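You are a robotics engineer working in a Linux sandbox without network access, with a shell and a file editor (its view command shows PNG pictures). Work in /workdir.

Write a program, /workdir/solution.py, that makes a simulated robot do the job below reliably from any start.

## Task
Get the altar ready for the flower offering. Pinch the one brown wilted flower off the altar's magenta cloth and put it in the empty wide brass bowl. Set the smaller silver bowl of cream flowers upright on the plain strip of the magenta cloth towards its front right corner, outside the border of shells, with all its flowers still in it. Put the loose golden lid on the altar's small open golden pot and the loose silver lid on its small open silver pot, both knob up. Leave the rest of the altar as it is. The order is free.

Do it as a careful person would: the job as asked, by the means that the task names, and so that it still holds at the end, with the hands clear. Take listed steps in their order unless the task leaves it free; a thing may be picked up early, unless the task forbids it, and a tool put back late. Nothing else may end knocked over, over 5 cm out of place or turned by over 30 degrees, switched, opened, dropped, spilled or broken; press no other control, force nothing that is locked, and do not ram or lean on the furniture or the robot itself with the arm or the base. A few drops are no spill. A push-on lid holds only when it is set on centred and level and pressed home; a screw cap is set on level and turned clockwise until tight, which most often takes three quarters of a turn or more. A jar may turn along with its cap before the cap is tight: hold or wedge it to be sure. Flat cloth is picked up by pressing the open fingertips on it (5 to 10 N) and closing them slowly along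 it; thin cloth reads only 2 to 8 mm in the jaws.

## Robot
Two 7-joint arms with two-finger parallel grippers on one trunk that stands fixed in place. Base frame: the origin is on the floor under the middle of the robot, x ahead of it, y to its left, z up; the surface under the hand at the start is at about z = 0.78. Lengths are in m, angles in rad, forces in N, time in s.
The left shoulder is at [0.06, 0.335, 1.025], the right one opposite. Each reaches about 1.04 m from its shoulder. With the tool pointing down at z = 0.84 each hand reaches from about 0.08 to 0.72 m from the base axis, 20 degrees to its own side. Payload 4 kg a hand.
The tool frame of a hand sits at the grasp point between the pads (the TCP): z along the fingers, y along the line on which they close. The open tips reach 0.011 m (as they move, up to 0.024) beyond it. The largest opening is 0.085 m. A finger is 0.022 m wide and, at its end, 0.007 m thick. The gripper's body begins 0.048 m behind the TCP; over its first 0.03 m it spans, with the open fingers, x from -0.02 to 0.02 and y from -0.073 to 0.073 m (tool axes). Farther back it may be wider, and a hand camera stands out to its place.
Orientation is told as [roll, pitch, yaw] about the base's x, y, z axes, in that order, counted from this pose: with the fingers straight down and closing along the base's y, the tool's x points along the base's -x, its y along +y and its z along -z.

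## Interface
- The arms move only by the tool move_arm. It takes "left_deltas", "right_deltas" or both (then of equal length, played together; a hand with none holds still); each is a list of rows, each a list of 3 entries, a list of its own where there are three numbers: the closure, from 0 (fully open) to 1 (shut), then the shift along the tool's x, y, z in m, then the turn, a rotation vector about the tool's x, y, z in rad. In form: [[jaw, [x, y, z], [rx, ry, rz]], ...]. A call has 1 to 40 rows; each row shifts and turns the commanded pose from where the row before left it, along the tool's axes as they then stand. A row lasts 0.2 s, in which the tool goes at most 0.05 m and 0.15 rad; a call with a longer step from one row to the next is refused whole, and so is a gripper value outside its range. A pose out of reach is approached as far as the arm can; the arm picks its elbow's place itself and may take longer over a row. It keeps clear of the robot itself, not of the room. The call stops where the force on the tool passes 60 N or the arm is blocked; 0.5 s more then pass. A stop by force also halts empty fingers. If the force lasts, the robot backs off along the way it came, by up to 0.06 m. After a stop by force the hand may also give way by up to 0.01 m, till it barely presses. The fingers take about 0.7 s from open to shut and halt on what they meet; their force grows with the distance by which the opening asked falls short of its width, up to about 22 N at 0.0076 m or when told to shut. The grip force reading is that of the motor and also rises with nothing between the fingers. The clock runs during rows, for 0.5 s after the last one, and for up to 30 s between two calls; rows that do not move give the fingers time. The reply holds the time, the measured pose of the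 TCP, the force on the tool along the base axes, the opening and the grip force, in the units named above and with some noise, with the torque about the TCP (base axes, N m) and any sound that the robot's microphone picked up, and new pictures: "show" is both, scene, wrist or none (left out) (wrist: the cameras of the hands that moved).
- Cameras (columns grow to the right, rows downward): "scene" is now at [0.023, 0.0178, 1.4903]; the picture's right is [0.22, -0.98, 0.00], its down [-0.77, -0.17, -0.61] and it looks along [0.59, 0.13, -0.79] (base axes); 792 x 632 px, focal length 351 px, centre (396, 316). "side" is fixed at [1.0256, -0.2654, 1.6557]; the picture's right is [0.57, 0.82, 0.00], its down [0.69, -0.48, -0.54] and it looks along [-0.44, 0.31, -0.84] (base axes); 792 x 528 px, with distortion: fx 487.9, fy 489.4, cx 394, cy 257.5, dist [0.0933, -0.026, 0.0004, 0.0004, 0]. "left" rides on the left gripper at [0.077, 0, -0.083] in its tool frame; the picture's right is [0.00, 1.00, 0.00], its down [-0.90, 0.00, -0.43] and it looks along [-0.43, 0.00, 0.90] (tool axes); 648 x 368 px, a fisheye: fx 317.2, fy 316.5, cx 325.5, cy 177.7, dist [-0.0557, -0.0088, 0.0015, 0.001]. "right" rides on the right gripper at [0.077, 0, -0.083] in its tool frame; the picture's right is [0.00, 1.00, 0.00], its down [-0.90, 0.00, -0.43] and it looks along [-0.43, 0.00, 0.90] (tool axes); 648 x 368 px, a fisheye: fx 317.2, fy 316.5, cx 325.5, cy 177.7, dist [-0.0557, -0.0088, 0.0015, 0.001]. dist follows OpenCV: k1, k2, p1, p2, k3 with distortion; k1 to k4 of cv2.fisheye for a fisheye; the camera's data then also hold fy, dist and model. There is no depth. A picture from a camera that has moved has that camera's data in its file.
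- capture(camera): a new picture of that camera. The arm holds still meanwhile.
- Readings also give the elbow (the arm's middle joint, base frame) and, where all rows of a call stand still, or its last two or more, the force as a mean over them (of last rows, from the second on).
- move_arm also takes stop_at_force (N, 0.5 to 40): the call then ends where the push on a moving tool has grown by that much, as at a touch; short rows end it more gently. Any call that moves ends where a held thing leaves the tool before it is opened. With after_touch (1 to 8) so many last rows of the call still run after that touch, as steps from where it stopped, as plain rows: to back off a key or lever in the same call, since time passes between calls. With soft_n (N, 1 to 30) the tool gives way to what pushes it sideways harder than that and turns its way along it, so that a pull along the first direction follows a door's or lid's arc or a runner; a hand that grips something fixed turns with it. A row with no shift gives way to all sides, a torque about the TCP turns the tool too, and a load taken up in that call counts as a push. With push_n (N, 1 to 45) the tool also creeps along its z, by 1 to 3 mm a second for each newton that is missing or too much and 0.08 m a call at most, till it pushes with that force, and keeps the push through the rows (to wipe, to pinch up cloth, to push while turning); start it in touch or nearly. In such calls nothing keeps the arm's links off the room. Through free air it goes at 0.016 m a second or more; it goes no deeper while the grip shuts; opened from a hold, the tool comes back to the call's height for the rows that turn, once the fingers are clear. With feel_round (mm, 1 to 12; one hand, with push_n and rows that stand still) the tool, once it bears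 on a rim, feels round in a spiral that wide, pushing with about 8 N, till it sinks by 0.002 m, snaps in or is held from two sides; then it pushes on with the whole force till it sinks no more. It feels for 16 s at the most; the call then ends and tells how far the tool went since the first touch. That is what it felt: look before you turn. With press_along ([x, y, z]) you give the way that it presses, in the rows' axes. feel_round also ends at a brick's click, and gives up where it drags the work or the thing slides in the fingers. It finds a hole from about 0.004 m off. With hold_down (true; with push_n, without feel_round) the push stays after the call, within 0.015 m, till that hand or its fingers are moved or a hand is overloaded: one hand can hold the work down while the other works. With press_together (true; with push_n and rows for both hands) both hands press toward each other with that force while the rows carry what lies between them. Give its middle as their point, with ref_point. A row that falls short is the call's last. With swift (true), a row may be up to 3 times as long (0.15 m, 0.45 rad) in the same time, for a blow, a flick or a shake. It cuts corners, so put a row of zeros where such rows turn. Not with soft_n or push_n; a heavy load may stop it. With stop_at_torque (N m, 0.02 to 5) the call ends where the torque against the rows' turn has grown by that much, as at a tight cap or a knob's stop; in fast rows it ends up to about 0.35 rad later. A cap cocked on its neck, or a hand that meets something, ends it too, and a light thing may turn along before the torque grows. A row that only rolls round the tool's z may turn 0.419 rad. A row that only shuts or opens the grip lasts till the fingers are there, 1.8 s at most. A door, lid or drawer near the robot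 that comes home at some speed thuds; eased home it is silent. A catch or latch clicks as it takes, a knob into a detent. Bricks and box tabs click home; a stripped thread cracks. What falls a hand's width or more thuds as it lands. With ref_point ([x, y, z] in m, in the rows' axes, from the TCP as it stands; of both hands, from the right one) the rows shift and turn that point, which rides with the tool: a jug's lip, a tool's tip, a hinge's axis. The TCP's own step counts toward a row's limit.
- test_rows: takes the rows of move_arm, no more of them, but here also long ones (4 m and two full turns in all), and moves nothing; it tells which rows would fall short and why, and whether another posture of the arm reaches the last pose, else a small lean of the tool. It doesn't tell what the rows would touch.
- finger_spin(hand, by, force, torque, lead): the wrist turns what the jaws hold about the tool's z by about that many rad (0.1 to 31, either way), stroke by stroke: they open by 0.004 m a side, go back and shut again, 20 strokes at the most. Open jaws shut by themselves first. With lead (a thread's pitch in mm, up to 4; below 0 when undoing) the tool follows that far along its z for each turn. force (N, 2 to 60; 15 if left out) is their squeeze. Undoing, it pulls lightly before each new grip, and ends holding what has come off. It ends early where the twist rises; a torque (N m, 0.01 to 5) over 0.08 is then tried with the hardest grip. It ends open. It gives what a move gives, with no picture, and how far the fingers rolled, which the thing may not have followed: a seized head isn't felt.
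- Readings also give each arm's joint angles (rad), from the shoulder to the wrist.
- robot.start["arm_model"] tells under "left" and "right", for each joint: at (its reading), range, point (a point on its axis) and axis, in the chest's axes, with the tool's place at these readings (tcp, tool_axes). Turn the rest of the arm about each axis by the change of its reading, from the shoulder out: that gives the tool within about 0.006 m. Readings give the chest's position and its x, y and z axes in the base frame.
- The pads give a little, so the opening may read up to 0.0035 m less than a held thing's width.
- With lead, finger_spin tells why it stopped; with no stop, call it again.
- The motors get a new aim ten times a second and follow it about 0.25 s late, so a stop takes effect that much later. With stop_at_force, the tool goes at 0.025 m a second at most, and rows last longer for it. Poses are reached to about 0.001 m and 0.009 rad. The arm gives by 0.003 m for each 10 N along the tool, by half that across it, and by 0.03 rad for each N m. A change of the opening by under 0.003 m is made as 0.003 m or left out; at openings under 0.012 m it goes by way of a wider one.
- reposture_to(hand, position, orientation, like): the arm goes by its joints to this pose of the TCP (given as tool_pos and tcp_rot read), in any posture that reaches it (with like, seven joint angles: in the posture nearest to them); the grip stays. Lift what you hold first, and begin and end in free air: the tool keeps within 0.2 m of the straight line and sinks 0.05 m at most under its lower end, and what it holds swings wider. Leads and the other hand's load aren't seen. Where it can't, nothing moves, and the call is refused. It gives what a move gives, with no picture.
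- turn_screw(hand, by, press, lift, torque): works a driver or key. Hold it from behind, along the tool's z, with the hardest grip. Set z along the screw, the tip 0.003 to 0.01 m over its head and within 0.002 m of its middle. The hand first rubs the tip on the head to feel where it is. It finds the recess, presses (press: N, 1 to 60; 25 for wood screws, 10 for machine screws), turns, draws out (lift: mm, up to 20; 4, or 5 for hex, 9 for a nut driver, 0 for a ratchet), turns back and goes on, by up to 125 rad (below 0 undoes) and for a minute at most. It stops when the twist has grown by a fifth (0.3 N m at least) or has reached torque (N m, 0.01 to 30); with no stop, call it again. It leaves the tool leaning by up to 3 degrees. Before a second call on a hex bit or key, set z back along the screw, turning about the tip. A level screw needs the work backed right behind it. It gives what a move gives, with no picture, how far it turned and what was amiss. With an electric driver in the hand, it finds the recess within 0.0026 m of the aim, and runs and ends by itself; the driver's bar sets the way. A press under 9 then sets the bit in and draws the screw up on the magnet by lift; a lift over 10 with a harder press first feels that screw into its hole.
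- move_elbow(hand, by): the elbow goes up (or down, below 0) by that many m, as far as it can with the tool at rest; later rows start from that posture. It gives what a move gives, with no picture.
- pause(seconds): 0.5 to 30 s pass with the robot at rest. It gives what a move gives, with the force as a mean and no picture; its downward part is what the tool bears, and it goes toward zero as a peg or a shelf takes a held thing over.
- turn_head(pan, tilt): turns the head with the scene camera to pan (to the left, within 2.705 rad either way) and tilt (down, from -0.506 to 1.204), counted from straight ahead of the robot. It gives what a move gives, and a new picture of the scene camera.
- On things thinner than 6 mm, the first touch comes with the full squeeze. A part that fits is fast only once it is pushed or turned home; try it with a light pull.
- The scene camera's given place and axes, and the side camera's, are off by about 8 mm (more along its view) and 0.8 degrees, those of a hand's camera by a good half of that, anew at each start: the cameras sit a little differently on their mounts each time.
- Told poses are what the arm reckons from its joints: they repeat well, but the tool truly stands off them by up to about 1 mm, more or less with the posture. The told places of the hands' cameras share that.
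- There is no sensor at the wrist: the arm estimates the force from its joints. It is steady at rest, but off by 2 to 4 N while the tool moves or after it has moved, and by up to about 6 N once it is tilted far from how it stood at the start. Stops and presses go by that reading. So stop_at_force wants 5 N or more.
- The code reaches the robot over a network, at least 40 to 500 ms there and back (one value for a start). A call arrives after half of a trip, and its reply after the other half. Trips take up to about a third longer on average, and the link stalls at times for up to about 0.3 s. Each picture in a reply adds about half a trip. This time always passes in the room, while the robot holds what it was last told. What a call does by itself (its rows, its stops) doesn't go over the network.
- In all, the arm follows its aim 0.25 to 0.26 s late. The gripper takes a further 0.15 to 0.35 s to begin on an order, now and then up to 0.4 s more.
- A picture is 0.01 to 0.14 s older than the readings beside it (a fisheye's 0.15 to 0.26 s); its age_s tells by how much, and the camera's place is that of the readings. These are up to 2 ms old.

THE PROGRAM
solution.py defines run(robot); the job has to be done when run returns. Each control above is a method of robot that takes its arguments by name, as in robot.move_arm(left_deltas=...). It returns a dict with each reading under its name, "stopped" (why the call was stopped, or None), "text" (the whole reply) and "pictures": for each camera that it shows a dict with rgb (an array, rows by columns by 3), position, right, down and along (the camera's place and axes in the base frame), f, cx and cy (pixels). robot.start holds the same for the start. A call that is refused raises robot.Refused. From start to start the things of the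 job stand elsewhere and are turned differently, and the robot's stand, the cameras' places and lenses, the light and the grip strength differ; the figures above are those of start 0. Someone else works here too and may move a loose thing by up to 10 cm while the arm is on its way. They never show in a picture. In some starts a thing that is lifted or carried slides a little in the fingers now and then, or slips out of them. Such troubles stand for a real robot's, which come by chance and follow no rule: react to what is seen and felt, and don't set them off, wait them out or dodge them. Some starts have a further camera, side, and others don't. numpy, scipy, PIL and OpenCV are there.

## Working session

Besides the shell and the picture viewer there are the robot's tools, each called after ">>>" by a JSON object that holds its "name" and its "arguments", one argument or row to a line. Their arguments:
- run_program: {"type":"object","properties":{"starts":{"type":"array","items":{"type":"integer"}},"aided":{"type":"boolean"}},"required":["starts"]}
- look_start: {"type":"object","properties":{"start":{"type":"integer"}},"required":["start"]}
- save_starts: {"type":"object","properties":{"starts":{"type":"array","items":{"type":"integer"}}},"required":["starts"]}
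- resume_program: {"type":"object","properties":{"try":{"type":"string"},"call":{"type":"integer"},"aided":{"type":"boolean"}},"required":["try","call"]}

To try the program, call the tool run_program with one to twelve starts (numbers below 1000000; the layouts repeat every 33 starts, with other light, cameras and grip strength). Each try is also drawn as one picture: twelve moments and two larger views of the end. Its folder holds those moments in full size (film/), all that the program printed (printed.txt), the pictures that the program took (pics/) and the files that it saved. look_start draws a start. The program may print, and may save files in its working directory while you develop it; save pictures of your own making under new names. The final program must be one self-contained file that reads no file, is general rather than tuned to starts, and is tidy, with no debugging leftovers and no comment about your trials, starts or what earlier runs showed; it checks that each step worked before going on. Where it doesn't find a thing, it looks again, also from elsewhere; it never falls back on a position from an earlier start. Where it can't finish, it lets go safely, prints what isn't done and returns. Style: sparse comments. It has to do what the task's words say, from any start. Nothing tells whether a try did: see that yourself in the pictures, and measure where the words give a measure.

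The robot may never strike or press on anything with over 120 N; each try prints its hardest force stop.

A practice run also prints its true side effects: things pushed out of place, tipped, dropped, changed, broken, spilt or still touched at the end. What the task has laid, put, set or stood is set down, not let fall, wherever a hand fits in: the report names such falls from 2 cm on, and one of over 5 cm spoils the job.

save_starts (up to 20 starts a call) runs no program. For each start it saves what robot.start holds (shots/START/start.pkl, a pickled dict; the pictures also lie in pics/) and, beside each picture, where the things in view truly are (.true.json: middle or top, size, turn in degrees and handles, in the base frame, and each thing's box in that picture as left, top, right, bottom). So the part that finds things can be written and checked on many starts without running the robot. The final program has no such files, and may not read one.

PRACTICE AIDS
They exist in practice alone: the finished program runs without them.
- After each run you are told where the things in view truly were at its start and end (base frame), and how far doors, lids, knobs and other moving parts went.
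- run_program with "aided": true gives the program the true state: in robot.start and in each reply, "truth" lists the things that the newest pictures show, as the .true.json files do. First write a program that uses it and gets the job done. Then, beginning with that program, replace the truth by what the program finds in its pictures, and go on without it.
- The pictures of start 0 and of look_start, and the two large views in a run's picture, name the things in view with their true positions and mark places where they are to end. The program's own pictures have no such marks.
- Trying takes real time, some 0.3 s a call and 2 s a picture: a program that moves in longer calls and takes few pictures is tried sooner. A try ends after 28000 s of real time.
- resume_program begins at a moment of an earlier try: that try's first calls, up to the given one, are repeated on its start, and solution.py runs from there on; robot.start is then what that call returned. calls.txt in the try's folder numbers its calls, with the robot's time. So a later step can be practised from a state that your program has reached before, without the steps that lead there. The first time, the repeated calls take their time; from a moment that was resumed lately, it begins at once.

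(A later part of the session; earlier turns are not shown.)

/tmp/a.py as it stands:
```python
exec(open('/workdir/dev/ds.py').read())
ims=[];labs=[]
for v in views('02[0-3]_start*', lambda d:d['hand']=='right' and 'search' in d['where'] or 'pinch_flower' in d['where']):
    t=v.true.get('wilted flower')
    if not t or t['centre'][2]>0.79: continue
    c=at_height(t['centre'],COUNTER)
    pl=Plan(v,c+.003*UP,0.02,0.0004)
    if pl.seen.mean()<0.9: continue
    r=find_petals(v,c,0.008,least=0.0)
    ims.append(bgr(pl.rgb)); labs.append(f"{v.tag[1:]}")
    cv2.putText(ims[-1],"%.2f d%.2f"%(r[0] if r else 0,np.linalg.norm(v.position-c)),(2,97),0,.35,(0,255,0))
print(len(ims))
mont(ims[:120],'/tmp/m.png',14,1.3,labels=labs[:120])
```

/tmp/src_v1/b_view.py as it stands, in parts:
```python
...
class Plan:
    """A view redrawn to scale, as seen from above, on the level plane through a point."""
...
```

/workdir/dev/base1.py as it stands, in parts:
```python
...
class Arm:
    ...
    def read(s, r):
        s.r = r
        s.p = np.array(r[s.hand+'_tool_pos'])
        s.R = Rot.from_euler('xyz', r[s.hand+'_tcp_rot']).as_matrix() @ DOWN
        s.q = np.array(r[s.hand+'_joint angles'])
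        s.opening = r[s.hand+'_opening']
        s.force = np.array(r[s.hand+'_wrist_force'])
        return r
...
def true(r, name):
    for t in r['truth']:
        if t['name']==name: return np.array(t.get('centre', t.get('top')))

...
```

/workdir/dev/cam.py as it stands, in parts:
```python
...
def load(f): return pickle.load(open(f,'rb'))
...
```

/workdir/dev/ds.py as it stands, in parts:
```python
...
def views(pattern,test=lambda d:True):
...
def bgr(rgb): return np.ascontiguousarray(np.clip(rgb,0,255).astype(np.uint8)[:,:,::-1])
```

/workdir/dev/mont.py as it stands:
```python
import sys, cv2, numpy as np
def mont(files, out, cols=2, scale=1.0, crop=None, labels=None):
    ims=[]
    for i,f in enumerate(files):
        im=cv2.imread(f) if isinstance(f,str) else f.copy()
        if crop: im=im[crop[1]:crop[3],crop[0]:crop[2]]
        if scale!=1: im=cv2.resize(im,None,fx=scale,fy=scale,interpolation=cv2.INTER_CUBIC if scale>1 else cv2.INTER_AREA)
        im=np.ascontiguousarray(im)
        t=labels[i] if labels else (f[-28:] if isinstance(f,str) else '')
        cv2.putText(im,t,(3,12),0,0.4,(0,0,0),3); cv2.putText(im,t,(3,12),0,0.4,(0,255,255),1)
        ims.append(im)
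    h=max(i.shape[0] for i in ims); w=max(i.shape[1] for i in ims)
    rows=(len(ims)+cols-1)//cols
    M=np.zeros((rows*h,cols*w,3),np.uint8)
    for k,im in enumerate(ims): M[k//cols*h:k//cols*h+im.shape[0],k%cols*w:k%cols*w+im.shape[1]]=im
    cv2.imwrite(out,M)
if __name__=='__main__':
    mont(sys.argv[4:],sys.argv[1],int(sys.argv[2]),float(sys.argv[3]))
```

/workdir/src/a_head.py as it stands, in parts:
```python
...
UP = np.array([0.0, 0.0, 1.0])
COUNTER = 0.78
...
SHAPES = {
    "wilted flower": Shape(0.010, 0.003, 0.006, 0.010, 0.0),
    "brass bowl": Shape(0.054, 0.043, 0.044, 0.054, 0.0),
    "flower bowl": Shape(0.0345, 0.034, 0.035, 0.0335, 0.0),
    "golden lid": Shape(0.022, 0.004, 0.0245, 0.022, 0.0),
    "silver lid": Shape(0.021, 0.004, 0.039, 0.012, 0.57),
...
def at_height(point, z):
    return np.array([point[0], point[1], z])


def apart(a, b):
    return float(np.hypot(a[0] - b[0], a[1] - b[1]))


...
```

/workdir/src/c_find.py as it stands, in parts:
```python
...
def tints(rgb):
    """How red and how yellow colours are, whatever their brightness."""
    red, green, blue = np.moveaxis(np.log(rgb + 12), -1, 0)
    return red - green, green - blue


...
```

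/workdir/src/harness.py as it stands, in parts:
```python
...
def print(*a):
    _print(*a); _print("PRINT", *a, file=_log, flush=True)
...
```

View /tmp/m.png

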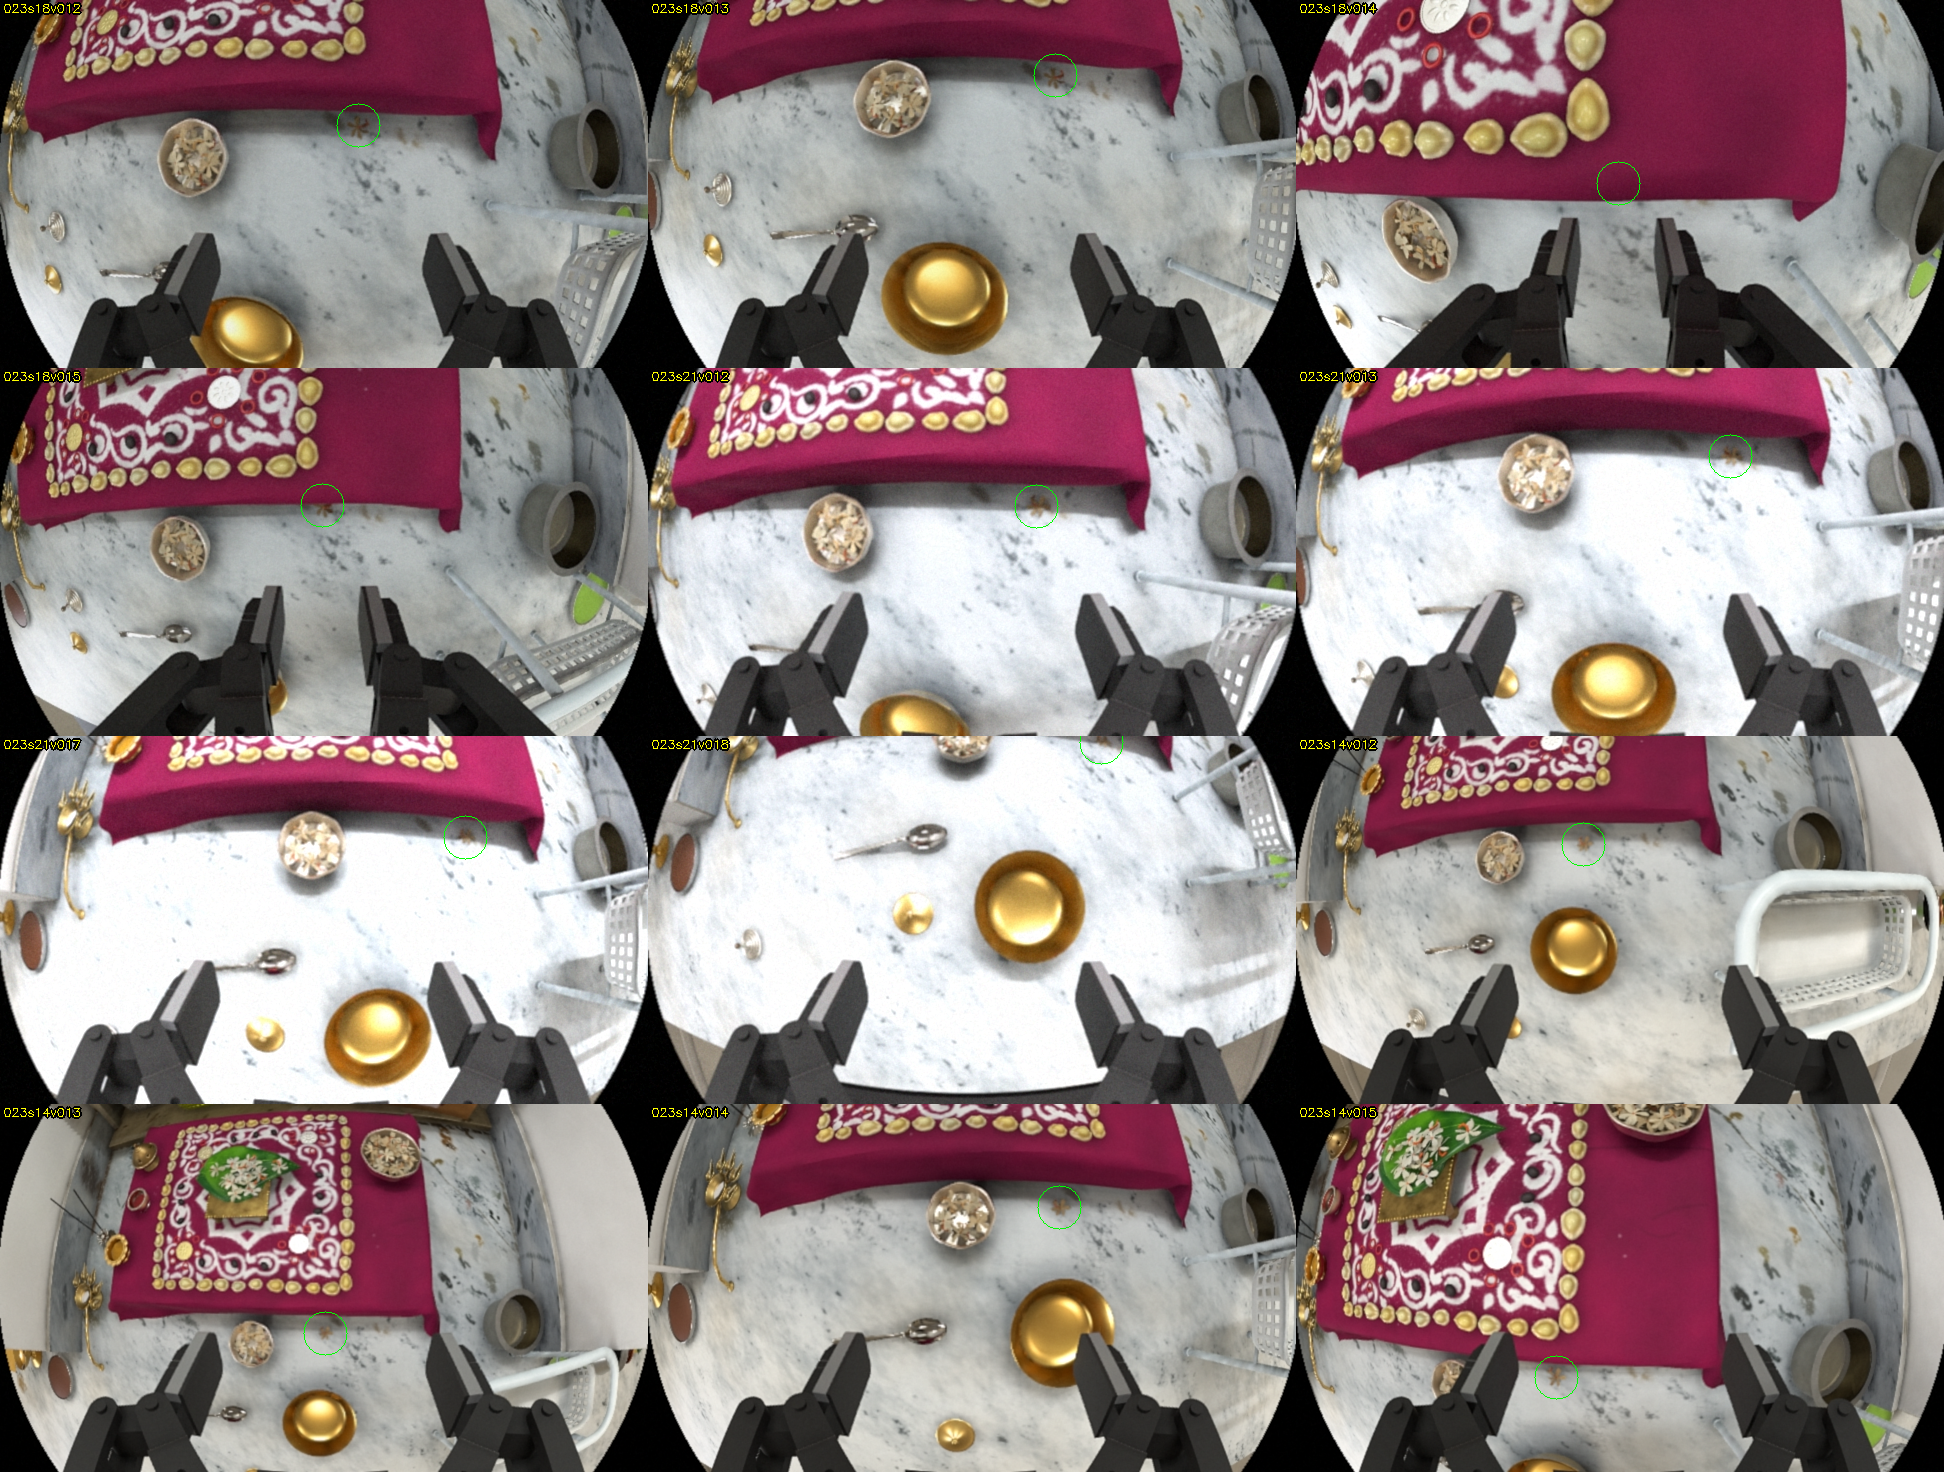

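```bash
cd /workdir && sed -i "s/lambda d:d\['hand'\]=='right' and 'search' in d\['where'\] or 'pinch_flower' in d\['where'\]/lambda d:d.get('hand')=='right' and ('search' in d['where'] or 'pinch_flower' in d['where'])/" /tmp/a.py && python3 /tmp/a.py
```

```text
90
```

View /tmp/m.png

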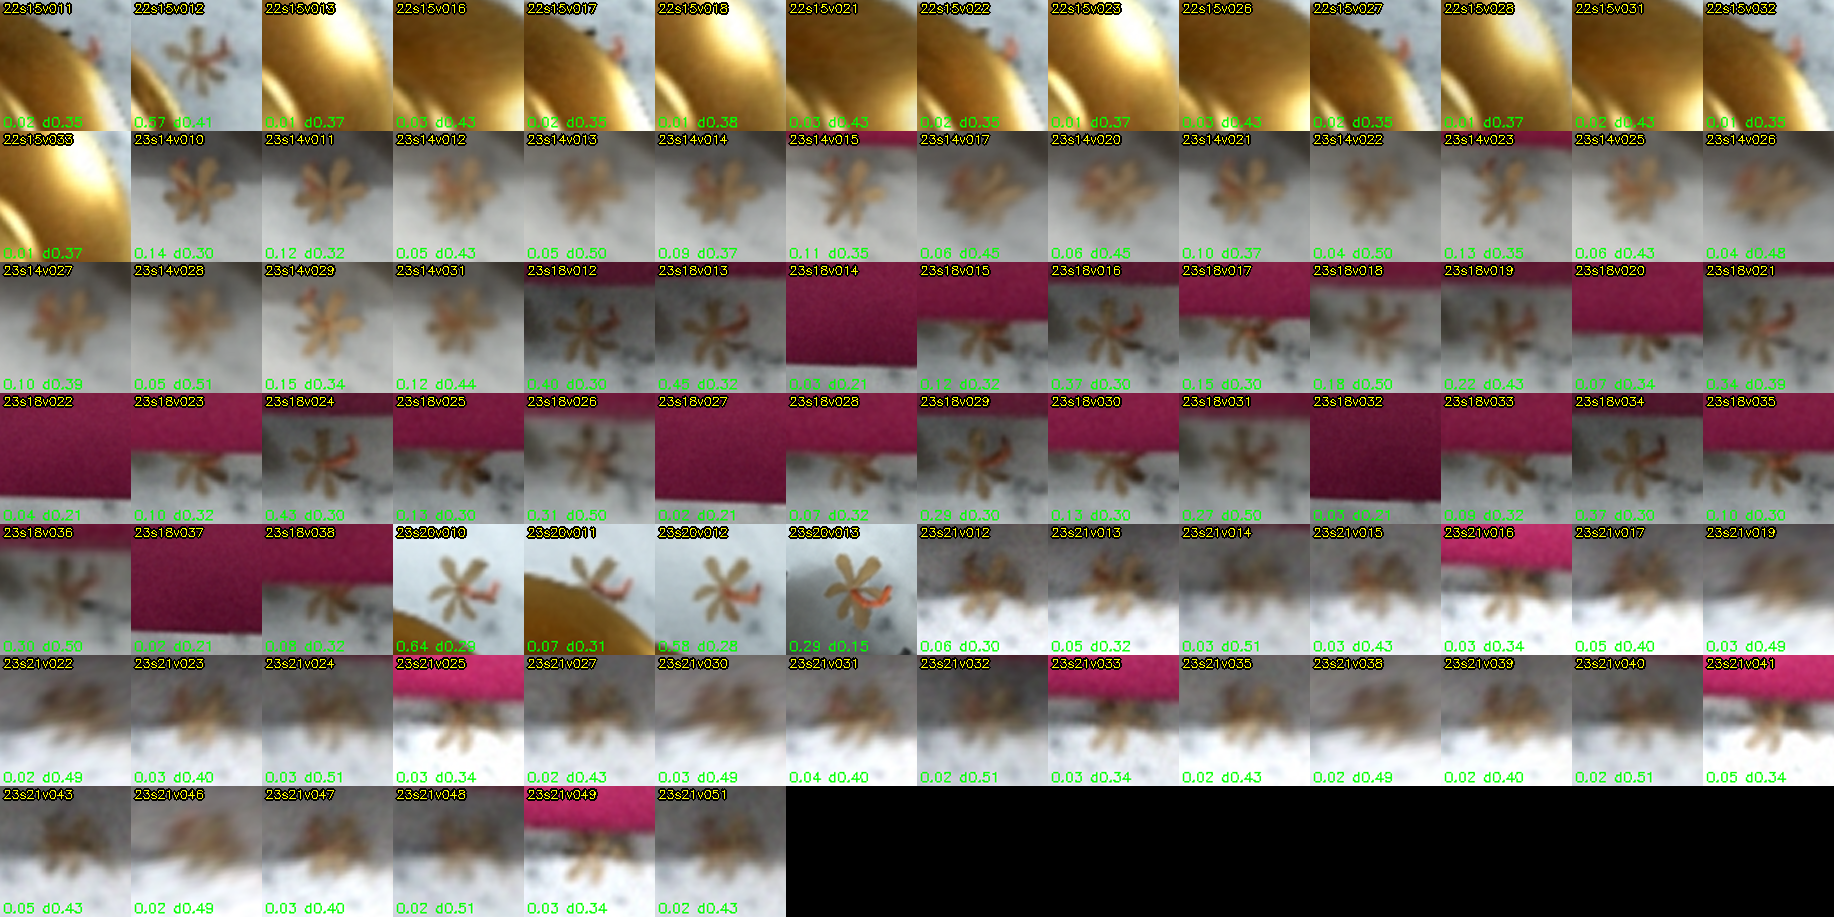

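```bash
cd /workdir && ls runs | sed 's/_start.*//' | uniq -c | tr '\n' ' '; cat > /tmp/a.py <<'E'
exec(open('/workdir/dev/ds.py').read())
def feats(view, middle, reach):
    plan = Plan(view, middle + .003 * UP, reach + 0.008, 0.001)
    sh = np.log(cv2.GaussianBlur(plan.rgb,(0,0),.7) + 12)
    brown = sh[...,0]-sh[...,2]; red=sh[...,0]-sh[...,1]
    d = np.hypot(*np.mgrid[-17:18, -17:18])
    around = cv2.dilate(cv2.GaussianBlur(brown, (0, 0), 2.0), ((d > 15.5) & (d < 17)).astype(np.uint8))
    disc=(d<7)/np.sum(d<7); ring=((d>11)&(d<15))*1.; ring/=ring.sum()
    f=lambda a,k:cv2.filter2D(a,-1,k)
    a=np.mgrid[-17:18,-17:18]; ang=np.arctan2(a[0],a[1]); r6=((d>5)&(d<8.1))*1.; r6/=r6.sum()
    six=2*(f(brown,r6*np.cos(6*ang))**2+f(brown,r6*np.sin(6*ang))**2)
    var=f(brown**2,r6)-f(brown,r6)**2
    ok=ndimage.minimum_filter(plan.seen, 21, mode="constant")&(np.linalg.norm(plan.points - plan.middle, axis=-1) < reach)
    return plan,ok,dict(b=f(brown,disc)-f(brown,ring),bmax=f(brown,disc)-around,r=f(red,disc)-f(red,ring),six=six/(var+.001),ringb=f(brown,ring),ringv=np.sqrt(np.maximum(f(brown**2,ring)-f(brown,ring)**2,0)))
rows=[]
for v in views('01[6-9]_start* 02[0-3]_start*', lambda d:d.get('hand')=='right' and ('search' in d['where'] or 'survey' in d['where'] or 'pinch_flower' in d['where']) and d.get('goal') is not None):
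    h=v.position[2]-COUNTER
    if h>.36: continue
    plan,ok,F=feats(v,at_height(v.position,COUNTER),min(h,.4))
    g=v.d['goal']; x=plan.points[...,0]-(g[0]-.765); y=plan.points[...,1]-(g[1]+.263)
    ok&=(x<.66)&(y>-.38)&(y<.5)&(x>.28)
    t=v.d['last'].get('wilted jasmine flower')
    s=F['b']*ok
    for i,j in np.argwhere((s==ndimage.maximum_filter(s,21))&(s>.1)):
        p=plan.points[i,j]
        pos=t is not None and t[0][2]<.79 and apart(p,t[0])<.008
        crop=Plan(v,p,.02,.0008).rgb
        rows.append((v.tag,pos,(x[i,j],y[i,j]),{k:float(a[i,j]) for k,a in F.items()},bgr(crop),np.linalg.norm(p-v.position)))
pickle.dump(rows,open('/tmp/rows.pkl','wb'))
print(len(rows))
for r in rows:
    if r[1]: print(r[0],round(r[5],2),{k:round(a,2) for k,a in r[3].items()})
E
time python3 /tmp/a.py
```

```text
      1 003       1 004       1 005       1 006       1 007       2 008       1 009      10 010       1 011       1 012       6 013       1 014       1 015       1 016       1 017       1 018       1 019       1 020       1 021       8 022       6 023 2079
022s15v013 0.37 {'b': 0.29, 'bmax': -0.21, 'r': 0.11, 'six': 0.01, 'ringb': 0.88, 'ringv': 0.38}
022s15v018 0.37 {'b': 0.28, 'bmax': -0.25, 'r': 0.1, 'six': 0.01, 'ringb': 0.87, 'ringv': 0.37}
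022s15v023 0.37 {'b': 0.32, 'bmax': -0.19, 'r': 0.12, 'six': 0.0, 'ringb': 0.85, 'ringv': 0.4}
022s15v028 0.37 {'b': 0.28, 'bmax': -0.18, 'r': 0.1, 'six': 0.01, 'ringb': 0.87, 'ringv': 0.35}
023s14v010 0.3 {'b': 0.4, 'bmax': 0.36, 'r': 0.18, 'six': 0.05, 'ringb': 0.03, 'ringv': 0.04}
023s14v011 0.32 {'b': 0.4, 'bmax': 0.35, 'r': 0.18, 'six': 0.08, 'ringb': 0.03, 'ringv': 0.05}
023s14v014 0.37 {'b': 0.38, 'bmax': 0.35, 'r': 0.17, 'six': 0.03, 'ringb': 0.04, 'ringv': 0.05}
023s14v015 0.35 {'b': 0.28, 'bmax': -0.17, 'r': 0.1, 'six': 0.02, 'ringb': 0.06, 'ringv': 0.07}
023s14v017 0.45 {'b': 0.35, 'bmax': 0.3, 'r': 0.16, 'six': 0.0, 'ringb': 0.07, 'ringv': 0.07}
023s14v020 0.45 {'b': 0.35, 'bmax': 0.31, 'r': 0.16, 'six': 0.01, 'ringb': 0.07, 'ringv': 0.07}
023s14v021 0.37 {'b': 0.4, 'bmax': 0.36, 'r': 0.18, 'six': 0.02, 'ringb': 0.04, 'ringv': 0.04}
023s14v023 0.35 {'b': 0.27, 'bmax': -0.15, 'r': 0.1, 'six': 0.04, 'ringb': 0.05, 'ringv': 0.06}
023s14v026 0.48 {'b': 0.31, 'bmax': 0.26, 'r': 0.14, 'six': 0.01, 'ringb': 0.08, 'ringv': 0.07}
023s14v027 0.39 {'b': 0.37, 'bmax': 0.32, 'r': 0.17, 'six': 0.02, 'ringb': 0.05, 'ringv': 0.05}
023s14v029 0.34 {'b': 0.33, 'bmax': 0.29, 'r': 0.14, 'six': 0.02, 'ringb': 0.05, 'ringv': 0.05}
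023s18v012 0.3 {'b': 0.29, 'bmax': -0.01, 'r': 0.14, 'six': 0.43, 'ringb': 0.01, 'ringv': 0.06}
023s18v013 0.32 {'b': 0.3, 'bmax': 0.11, 'r': 0.16, 'six': 0.02, 'ringb': 0.03, 'ringv': 0.05}
023s18v015 0.32 {'b': 0.25, 'bmax': -0.04, 'r': 0.13, 'six': 0.02, 'ringb': 0.3, 'ringv': 0.27}
023s18v016 0.3 {'b': 0.32, 'bmax': 0.01, 'r': 0.16, 'six': 0.29, 'ringb': 0.02, 'ringv': 0.06}
023s18v017 0.29 {'b': 0.21, 'bmax': -0.09, 'r': 0.03, 'six': 0.01, 'ringb': 0.28, 'ringv': 0.27}
023s18v020 0.34 {'b': 0.21, 'bmax': -0.05, 'r': 0.32, 'six': 0.0, 'ringb': 0.33, 'ringv': 0.28}
023s18v021 0.38 {'b': 0.28, 'bmax': 0.08, 'r': 0.15, 'six': 0.02, 'ringb': 0.04, 'ringv': 0.04}
023s18v023 0.32 {'b': 0.24, 'bmax': -0.05, 'r': 0.17, 'six': 0.04, 'ringb': 0.31, 'ringv': 0.27}
023s18v024 0.3 {'b': 0.33, 'bmax': 0.02, 'r': 0.17, 'six': 0.27, 'ringb': 0.02, 'ringv': 0.06}
023s18v025 0.3 {'b': 0.22, 'bmax': -0.07, 'r': 0.07, 'six': 0.02, 'ringb': 0.29, 'ringv': 0.28}
023s18v028 0.32 {'b': 0.21, 'bmax': -0.06, 'r': 0.14, 'six': 0.04, 'ringb': 0.32, 'ringv': 0.28}
023s18v029 0.3 {'b': 0.34, 'bmax': 0.01, 'r': 0.17, 'six': 0.18, 'ringb': 0.02, 'ringv': 0.06}
023s18v030 0.29 {'b': 0.21, 'bmax': -0.07, 'r': 0.14, 'six': 0.05, 'ringb': 0.31, 'ringv': 0.27}
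023s18v033 0.32 {'b': 0.22, 'bmax': -0.06, 'r': 0.18, 'six': 0.03, 'ringb': 0.32, 'ringv': 0.27}
023s18v034 0.3 {'b': 0.32, 'bmax': 0.01, 'r': 0.15, 'six': 0.33, 'ringb': 0.02, 'ringv': 0.05}
023s18v035 0.29 {'b': 0.25, 'bmax': -0.05, 'r': 0.08, 'six': 0.01, 'ringb': 0.28, 'ringv': 0.28}
023s18v037 0.21 {'b': 0.2, 'bmax': -0.02, 'r': 0.45, 'six': 0.0, 'ringb': 0.37, 'ringv': 0.27}
023s18v038 0.32 {'b': 0.23, 'bmax': -0.06, 'r': 0.16, 'six': 0.03, 'ringb': 0.31, 'ringv': 0.28}
023s20v010 0.28 {'b': 0.26, 'bmax': -0.43, 'r': 0.13, 'six': 0.02, 'ringb': -0.08, 'ringv': 0.03}
023s20v012 0.28 {'b': 0.34, 'bmax': 0.32, 'r': 0.18, 'six': 0.01, 'ringb': -0.08, 'ringv': 0.04}
023s20v013 0.15 {'b': 0.42, 'bmax': 0.4, 'r': 0.22, 'six': 0.01, 'ringb': -0.05, 'ringv': 0.07}
023s21v012 0.3 {'b': 0.37, 'bmax': 0.32, 'r': 0.16, 'six': 0.08, 'ringb': 0.02, 'ringv': 0.06}
023s21v013 0.32 {'b': 0.39, 'bmax': 0.36, 'r': 0.17, 'six': 0.04, 'ringb': 0.02, 'ringv': 0.05}
023s21v016 0.34 {'b': 0.2, 'bmax': -0.06, 'r': 0.06, 'six': 0.01, 'ringb': 0.3, 'ringv': 0.24}
023s21v017 0.39 {'b': 0.32, 'bmax': 0.29, 'r': 0.15, 'six': 0.03, 'ringb': 0.03, 'ringv': 0.05}
023s21v018 0.44 {'b': 0.14, 'bmax': 0.02, 'r': 0.05, 'six': 0.0, 'ringb': 0.07, 'ringv': 0.13}
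023s21v023 0.39 {'b': 0.34, 'bmax': 0.32, 'r': 0.14, 'six': 0.04, 'ringb': 0.02, 'ringv': 0.05}
023s21v025 0.34 {'b': 0.17, 'bmax': -0.06, 'r': 0.12, 'six': 0.0, 'ringb': 0.32, 'ringv': 0.23}
023s21v026 0.44 {'b': 0.11, 'bmax': -0.07, 'r': 0.03, 'six': 0.0, 'ringb': 0.08, 'ringv': 0.14}
023s21v031 0.4 {'b': 0.31, 'bmax': 0.3, 'r': 0.14, 'six': 0.03, 'ringb': 0.03, 'ringv': 0.05}
023s21v033 0.34 {'b': 0.18, 'bmax': -0.11, 'r': -0.02, 'six': 0.01, 'ringb': 0.28, 'ringv': 0.24}
023s21v039 0.4 {'b': 0.32, 'bmax': 0.29, 'r': 0.13, 'six': 0.05, 'ringb': 0.03, 'ringv': 0.05}
023s21v041 0.34 {'b': 0.18, 'bmax': -0.07, 'r': 0.11, 'six': 0.02, 'ringb': 0.31, 'ringv': 0.24}
023s21v042 0.44 {'b': 0.12, 'bmax': -0.03, 'r': 0.04, 'six': 0.0, 'ringb': 0.07, 'ringv': 0.13}
023s21v047 0.4 {'b': 0.35, 'bmax': 0.34, 'r': 0.16, 'six': 0.03, 'ringb': 0.03, 'ringv': 0.05}
023s21v049 0.34 {'b': 0.17, 'bmax': -0.08, 'r': 0.08, 'six': 0.02, 'ringb': 0.3, 'ringv': 0.24}
023s21v050 0.44 {'b': 0.13, 'bmax': -0.05, 'r': 0.05, 'six': 0.0, 'ringb': 0.08, 'ringv': 0.14}
real	0m59.450s
user	0m59.496s
sys	0m1.121s
```

```bash
cd /workdir && cat > /tmp/b.py <<'E'
exec(open('/workdir/dev/ds.py').read())
rows=pickle.load(open('/tmp/rows.pkl','rb'))
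sc=lambda F:F['b']-2*F['ringv']-max(F['ringb']-.15,0)
rows.sort(key=lambda r:-sc(r[3]))
ims=[];labs=[]
for r in rows[:84]:
    im=cv2.resize(r[4],None,fx=2.5,fy=2.5)
    cv2.putText(im,"%.2f r%.2f"%(sc(r[3]),r[3]['r']),(2,122),0,.4,(0,255,0) if r[1] else (0,0,255))
    cv2.putText(im,"%.2f %.2f"%r[2],(2,108),0,.4,(255,0,0))
    ims.append(im);labs.append(r[0][1:])
mont(ims,'/tmp/m.png',14,1,labels=labs)
E
python3 /tmp/b.py
```

```text
(no output)
```

View /tmp/m.png

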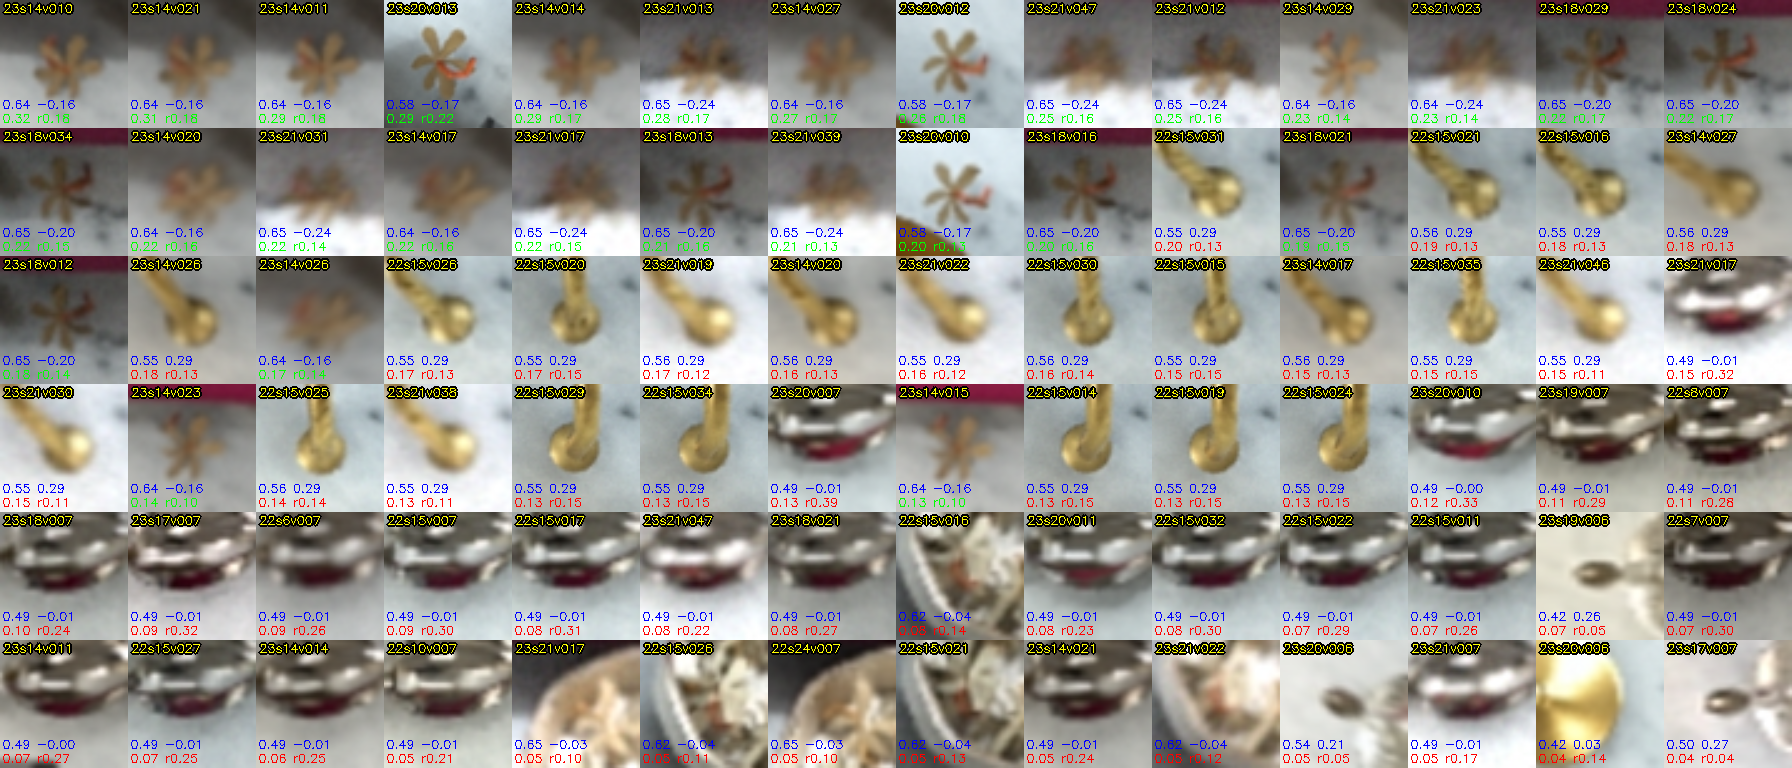

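```bash
cd /workdir && cat > /tmp/a.py <<'E'
exec(open('/workdir/dev/ds.py').read())
def feats(view, middle, reach):
    plan = Plan(view, middle + SHAPES["wilted flower"].rim * UP, reach + 0.02, 0.001)
    red,yellow = tints(cv2.GaussianBlur(plan.rgb, (0, 0), 0.7))
    distance = np.hypot(*np.mgrid[-15:16, -15:16])
    around = cv2.dilate(cv2.GaussianBlur(yellow, (0, 0), 1.5), ((distance > 13.5) & (distance < 15)).astype(np.uint8))
    k=(distance < 9) / np.sum(distance < 9)
    score = cv2.filter2D(yellow, -1, k) - around
    ok= ndimage.minimum_filter(plan.seen, 21)
    return plan,ok,dict(b=score,r=cv2.filter2D(red,-1,k),y=cv2.filter2D(yellow,-1,k))
rows=[]
for v in views('01[6-9]_start* 02[0-3]_start*', lambda d:d.get('hand')=='right' and ('search' in d['where'] or 'survey' in d['where'] or 'pinch_flower' in d['where']) and d.get('goal') is not None):
    h=v.position[2]-COUNTER
    plan,ok,F=feats(v,at_height(v.position,COUNTER),min(h,.4))
    g=v.d['goal']; x=plan.points[...,0]-(g[0]-.765); y=plan.points[...,1]-(g[1]+.263)
    ok&=(x<.66)&(y>-.38)&(y<.6)
    t=v.d['last'].get('wilted jasmine flower')
    s=F['b']*ok
    for i,j in np.argwhere((s==ndimage.maximum_filter(s,21))&(s>.03)):
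        p=plan.points[i,j]
        pos=t is not None and t[0][2]<.79 and apart(p,t[0])<.008
        crop=Plan(v,p,.02,.0008).rgb
        rows.append((v.tag,pos,(x[i,j],y[i,j]),{k:float(a[i,j]) for k,a in F.items()},bgr(crop),np.linalg.norm(p-v.position)))
pickle.dump(rows,open('/tmp/rows.pkl','wb'))
print(len(rows))
E
python3 /tmp/a.py; sed -i "s/^sc=.*/sc=lambda F:F['b']/" /tmp/b.py; python3 /tmp/b.py
```

```text
211
```

View /tmp/m.png

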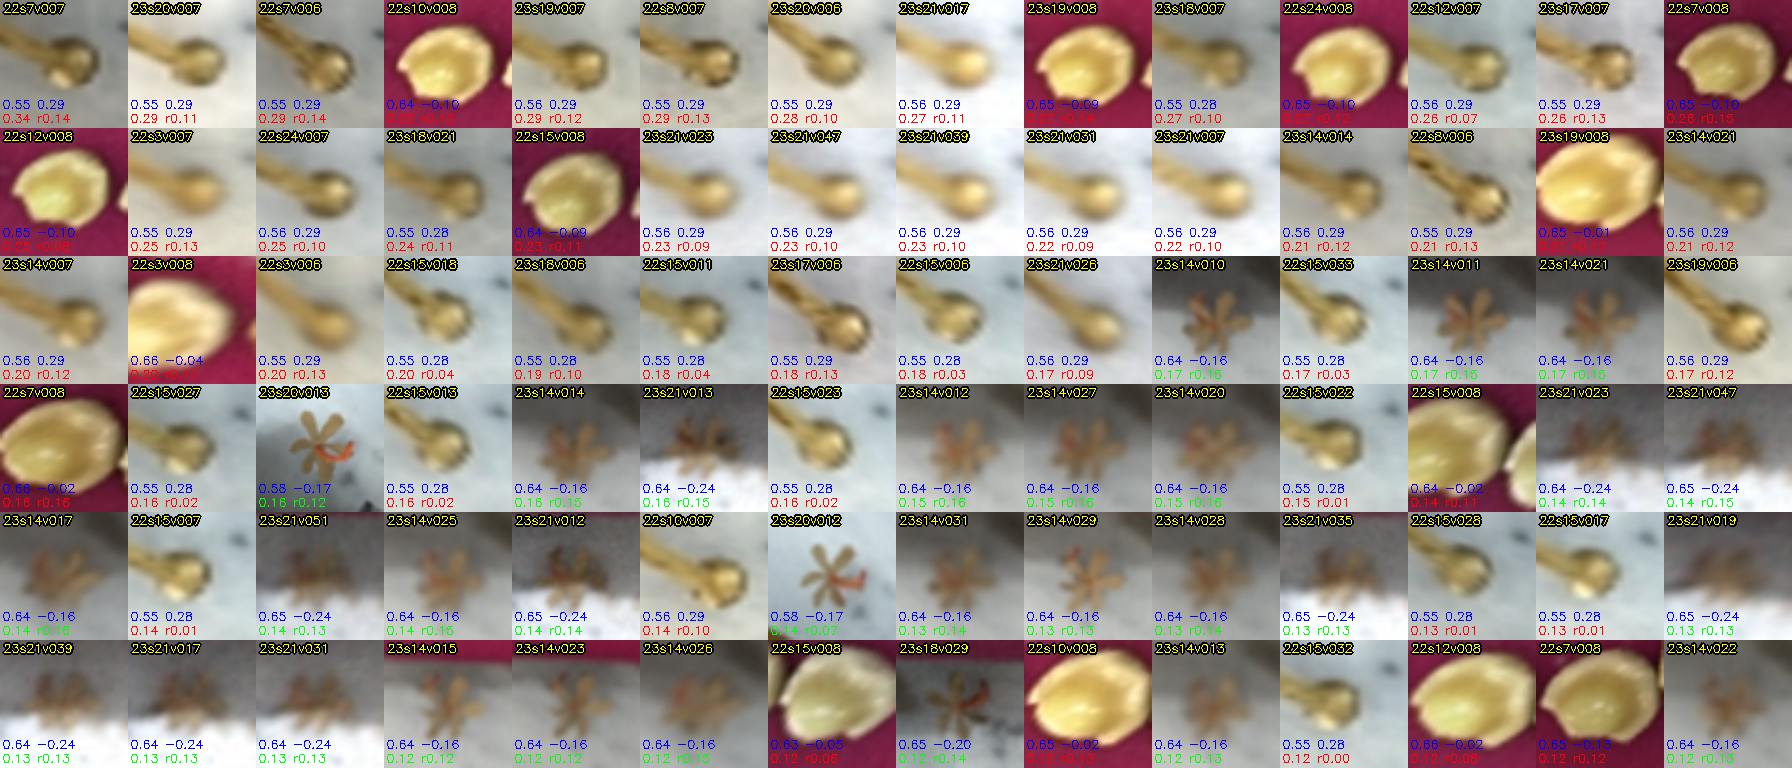

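```bash
cd /workdir && cat > /tmp/c.py <<'E'
exec(open('/workdir/dev/ds.py').read())
import json
rows=pickle.load(open('/tmp/rows.pkl','rb'))
P=[r for r in rows if r[1]]; N=[r for r in rows if not r[1] and r[3]['b']>.06 and r[2][0]<.62]
print('pos b',np.round(sorted(r[3]['b'] for r in P),2)); print('pos y',np.round(sorted(r[3]['y'] for r in P),2))
print('neg y',np.round(sorted(r[3]['y'] for r in N),2))
print([(r[0],np.round(r[2],2).tolist(),round(r[3]['b'],2),round(r[3]['y'],2)) for r in rows if not r[1] and r[3]['y']<.33 and r[2][0]<.62])
L=[]
for s in range(33):
    T={}
    for f in glob.glob(f'shots/{s}/pics/*.true.json'):
        j=json.load(open(f)); j=j if isinstance(j,list) else j.get('things',j)
        for t in j: T[t['name']]=t
    g=np.array(T['magenta cloth']['top'][:2])-[.765,-.263]
    L.append([*(np.array(T['wilted jasmine flower']['centre'][:2])-g)] if 'wilted jasmine flower' in T else [np.nan]*2)
print(np.nanmin(L,0),np.nanmax(L,0))
E
python3 /tmp/c.py
```

```text
pos b [0.04 0.06 0.06 0.07 0.07 0.07 0.07 0.07 0.07 0.07 0.08 0.08 0.08 0.08
 0.08 0.08 0.09 0.09 0.09 0.09 0.09 0.09 0.09 0.09 0.09 0.1  0.1  0.1
 0.1  0.1  0.1  0.1  0.1  0.11 0.11 0.11 0.11 0.11 0.12 0.12 0.12 0.12
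 0.12 0.12 0.13 0.13 0.13 0.13 0.13 0.13 0.13 0.13 0.14 0.14 0.14 0.14
 0.14 0.14 0.14 0.15 0.15 0.15 0.16 0.16 0.16 0.17 0.17 0.17]
pos y [0.08 0.09 0.09 0.09 0.09 0.1  0.1  0.1  0.1  0.1  0.1  0.1  0.11 0.11
 0.11 0.12 0.12 0.13 0.13 0.13 0.13 0.14 0.14 0.14 0.14 0.14 0.14 0.14
 0.14 0.14 0.14 0.14 0.15 0.15 0.15 0.15 0.15 0.15 0.15 0.15 0.16 0.16
 0.16 0.16 0.16 0.16 0.17 0.17 0.17 0.17 0.18 0.18 0.18 0.18 0.18 0.19
 0.19 0.19 0.2  0.2  0.2  0.21 0.21 0.21 0.21 0.21 0.21 0.21]
neg y [0.12 0.14 0.15 0.15 0.16 0.16 0.17 0.17 0.18 0.18 0.2  0.2  0.21 0.23
 0.23 0.24 0.24 0.24 0.25 0.25 0.25 0.26 0.26 0.26 0.28 0.29 0.29 0.3
 0.31 0.31 0.31 0.32 0.32 0.32 0.33 0.33 0.33 0.33 0.34 0.35 0.35 0.35
 0.36 0.37 0.38 0.38 0.4  1.2  1.26 1.31]
[('022s10v006', [0.4, 0.3], 0.05, 0.15), ('022s12v006', [0.56, 0.29], 0.11, 0.29), ('022s12v007', [0.56, 0.29], 0.26, 0.31), ('022s15v006', [0.55, 0.28], 0.18, 0.18), ('022s15v007', [0.55, 0.28], 0.14, 0.15), ('022s15v011', [0.55, 0.28], 0.18, 0.2), ('022s15v013', [0.55, 0.28], 0.16, 0.17), ('022s15v015', [0.43, 0.36], 0.04, 0.12), ('022s15v017', [0.55, 0.28], 0.13, 0.14), ('022s15v018', [0.55, 0.28], 0.2, 0.21), ('022s15v022', [0.55, 0.28], 0.15, 0.16), ('022s15v023', [0.55, 0.28], 0.16, 0.16), ('022s15v025', [0.43, 0.35], 0.04, 0.12), ('022s15v027', [0.55, 0.28], 0.16, 0.17), ('022s15v028', [0.55, 0.28], 0.13, 0.15), ('022s15v030', [0.43, 0.36], 0.04, 0.12), ('022s15v032', [0.55, 0.28], 0.12, 0.12), ('022s15v033', [0.55, 0.28], 0.17, 0.18), ('022s15v035', [0.43, 0.36], 0.03, 0.12), ('022s24v006', [0.61, -0.05], 0.03, 0.21), ('022s24v007', [0.56, 0.29], 0.25, 0.31), ('022s6v007', [0.56, 0.29], 0.08, 0.25), ('022s7v006', [0.35, 0.29], 0.04, 0.12), ('023s14v007', [0.56, 0.29], 0.2, 0.33), ('023s14v014', [0.56, 0.29], 0.21, 0.32), ('023s14v018',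 [0.51, 0.41], 0.04, 0.1), ('023s14v021', [0.56, 0.29], 0.21, 0.33), ('023s17v006', [0.55, 0.29], 0.18, 0.29), ('023s17v007', [0.55, 0.29], 0.26, 0.31), ('023s18v006', [0.55, 0.28], 0.19, 0.3), ('023s18v007', [0.55, 0.28], 0.27, 0.32), ('023s18v019', [0.45, 0.2], 0.09, 0.2), ('023s18v021', [0.55, 0.28], 0.24, 0.32), ('023s20v006', [0.55, 0.29], 0.28, 0.33), ('023s20v011', [0.52, 0.18], 0.05, 0.13), ('023s21v006', [0.56, 0.29], 0.05, 0.23), ('023s21v007', [0.56, 0.29], 0.22, 0.26), ('023s21v017', [0.56, 0.29], 0.27, 0.28), ('023s21v018', [0.56, 0.29], 0.07, 0.24), ('023s21v023', [0.56, 0.29], 0.23, 0.26), ('023s21v026', [0.56, 0.29], 0.17, 0.24), ('023s21v027', [0.62, -0.06], 0.04, 0.2), ('023s21v031', [0.56, 0.29], 0.22, 0.25), ('023s21v034', [0.56, 0.29], 0.11, 0.24), ('023s21v039', [0.56, 0.29], 0.23, 0.26), ('023s21v042', [0.56, 0.29], 0.07, 0.23), ('023s21v047', [0.56, 0.29], 0.23, 0.25), ('023s21v050', [0.56, 0.29], 0.1, 0.23)]
[ 0.701 -0.258] [ 0.739 -0.229]
```

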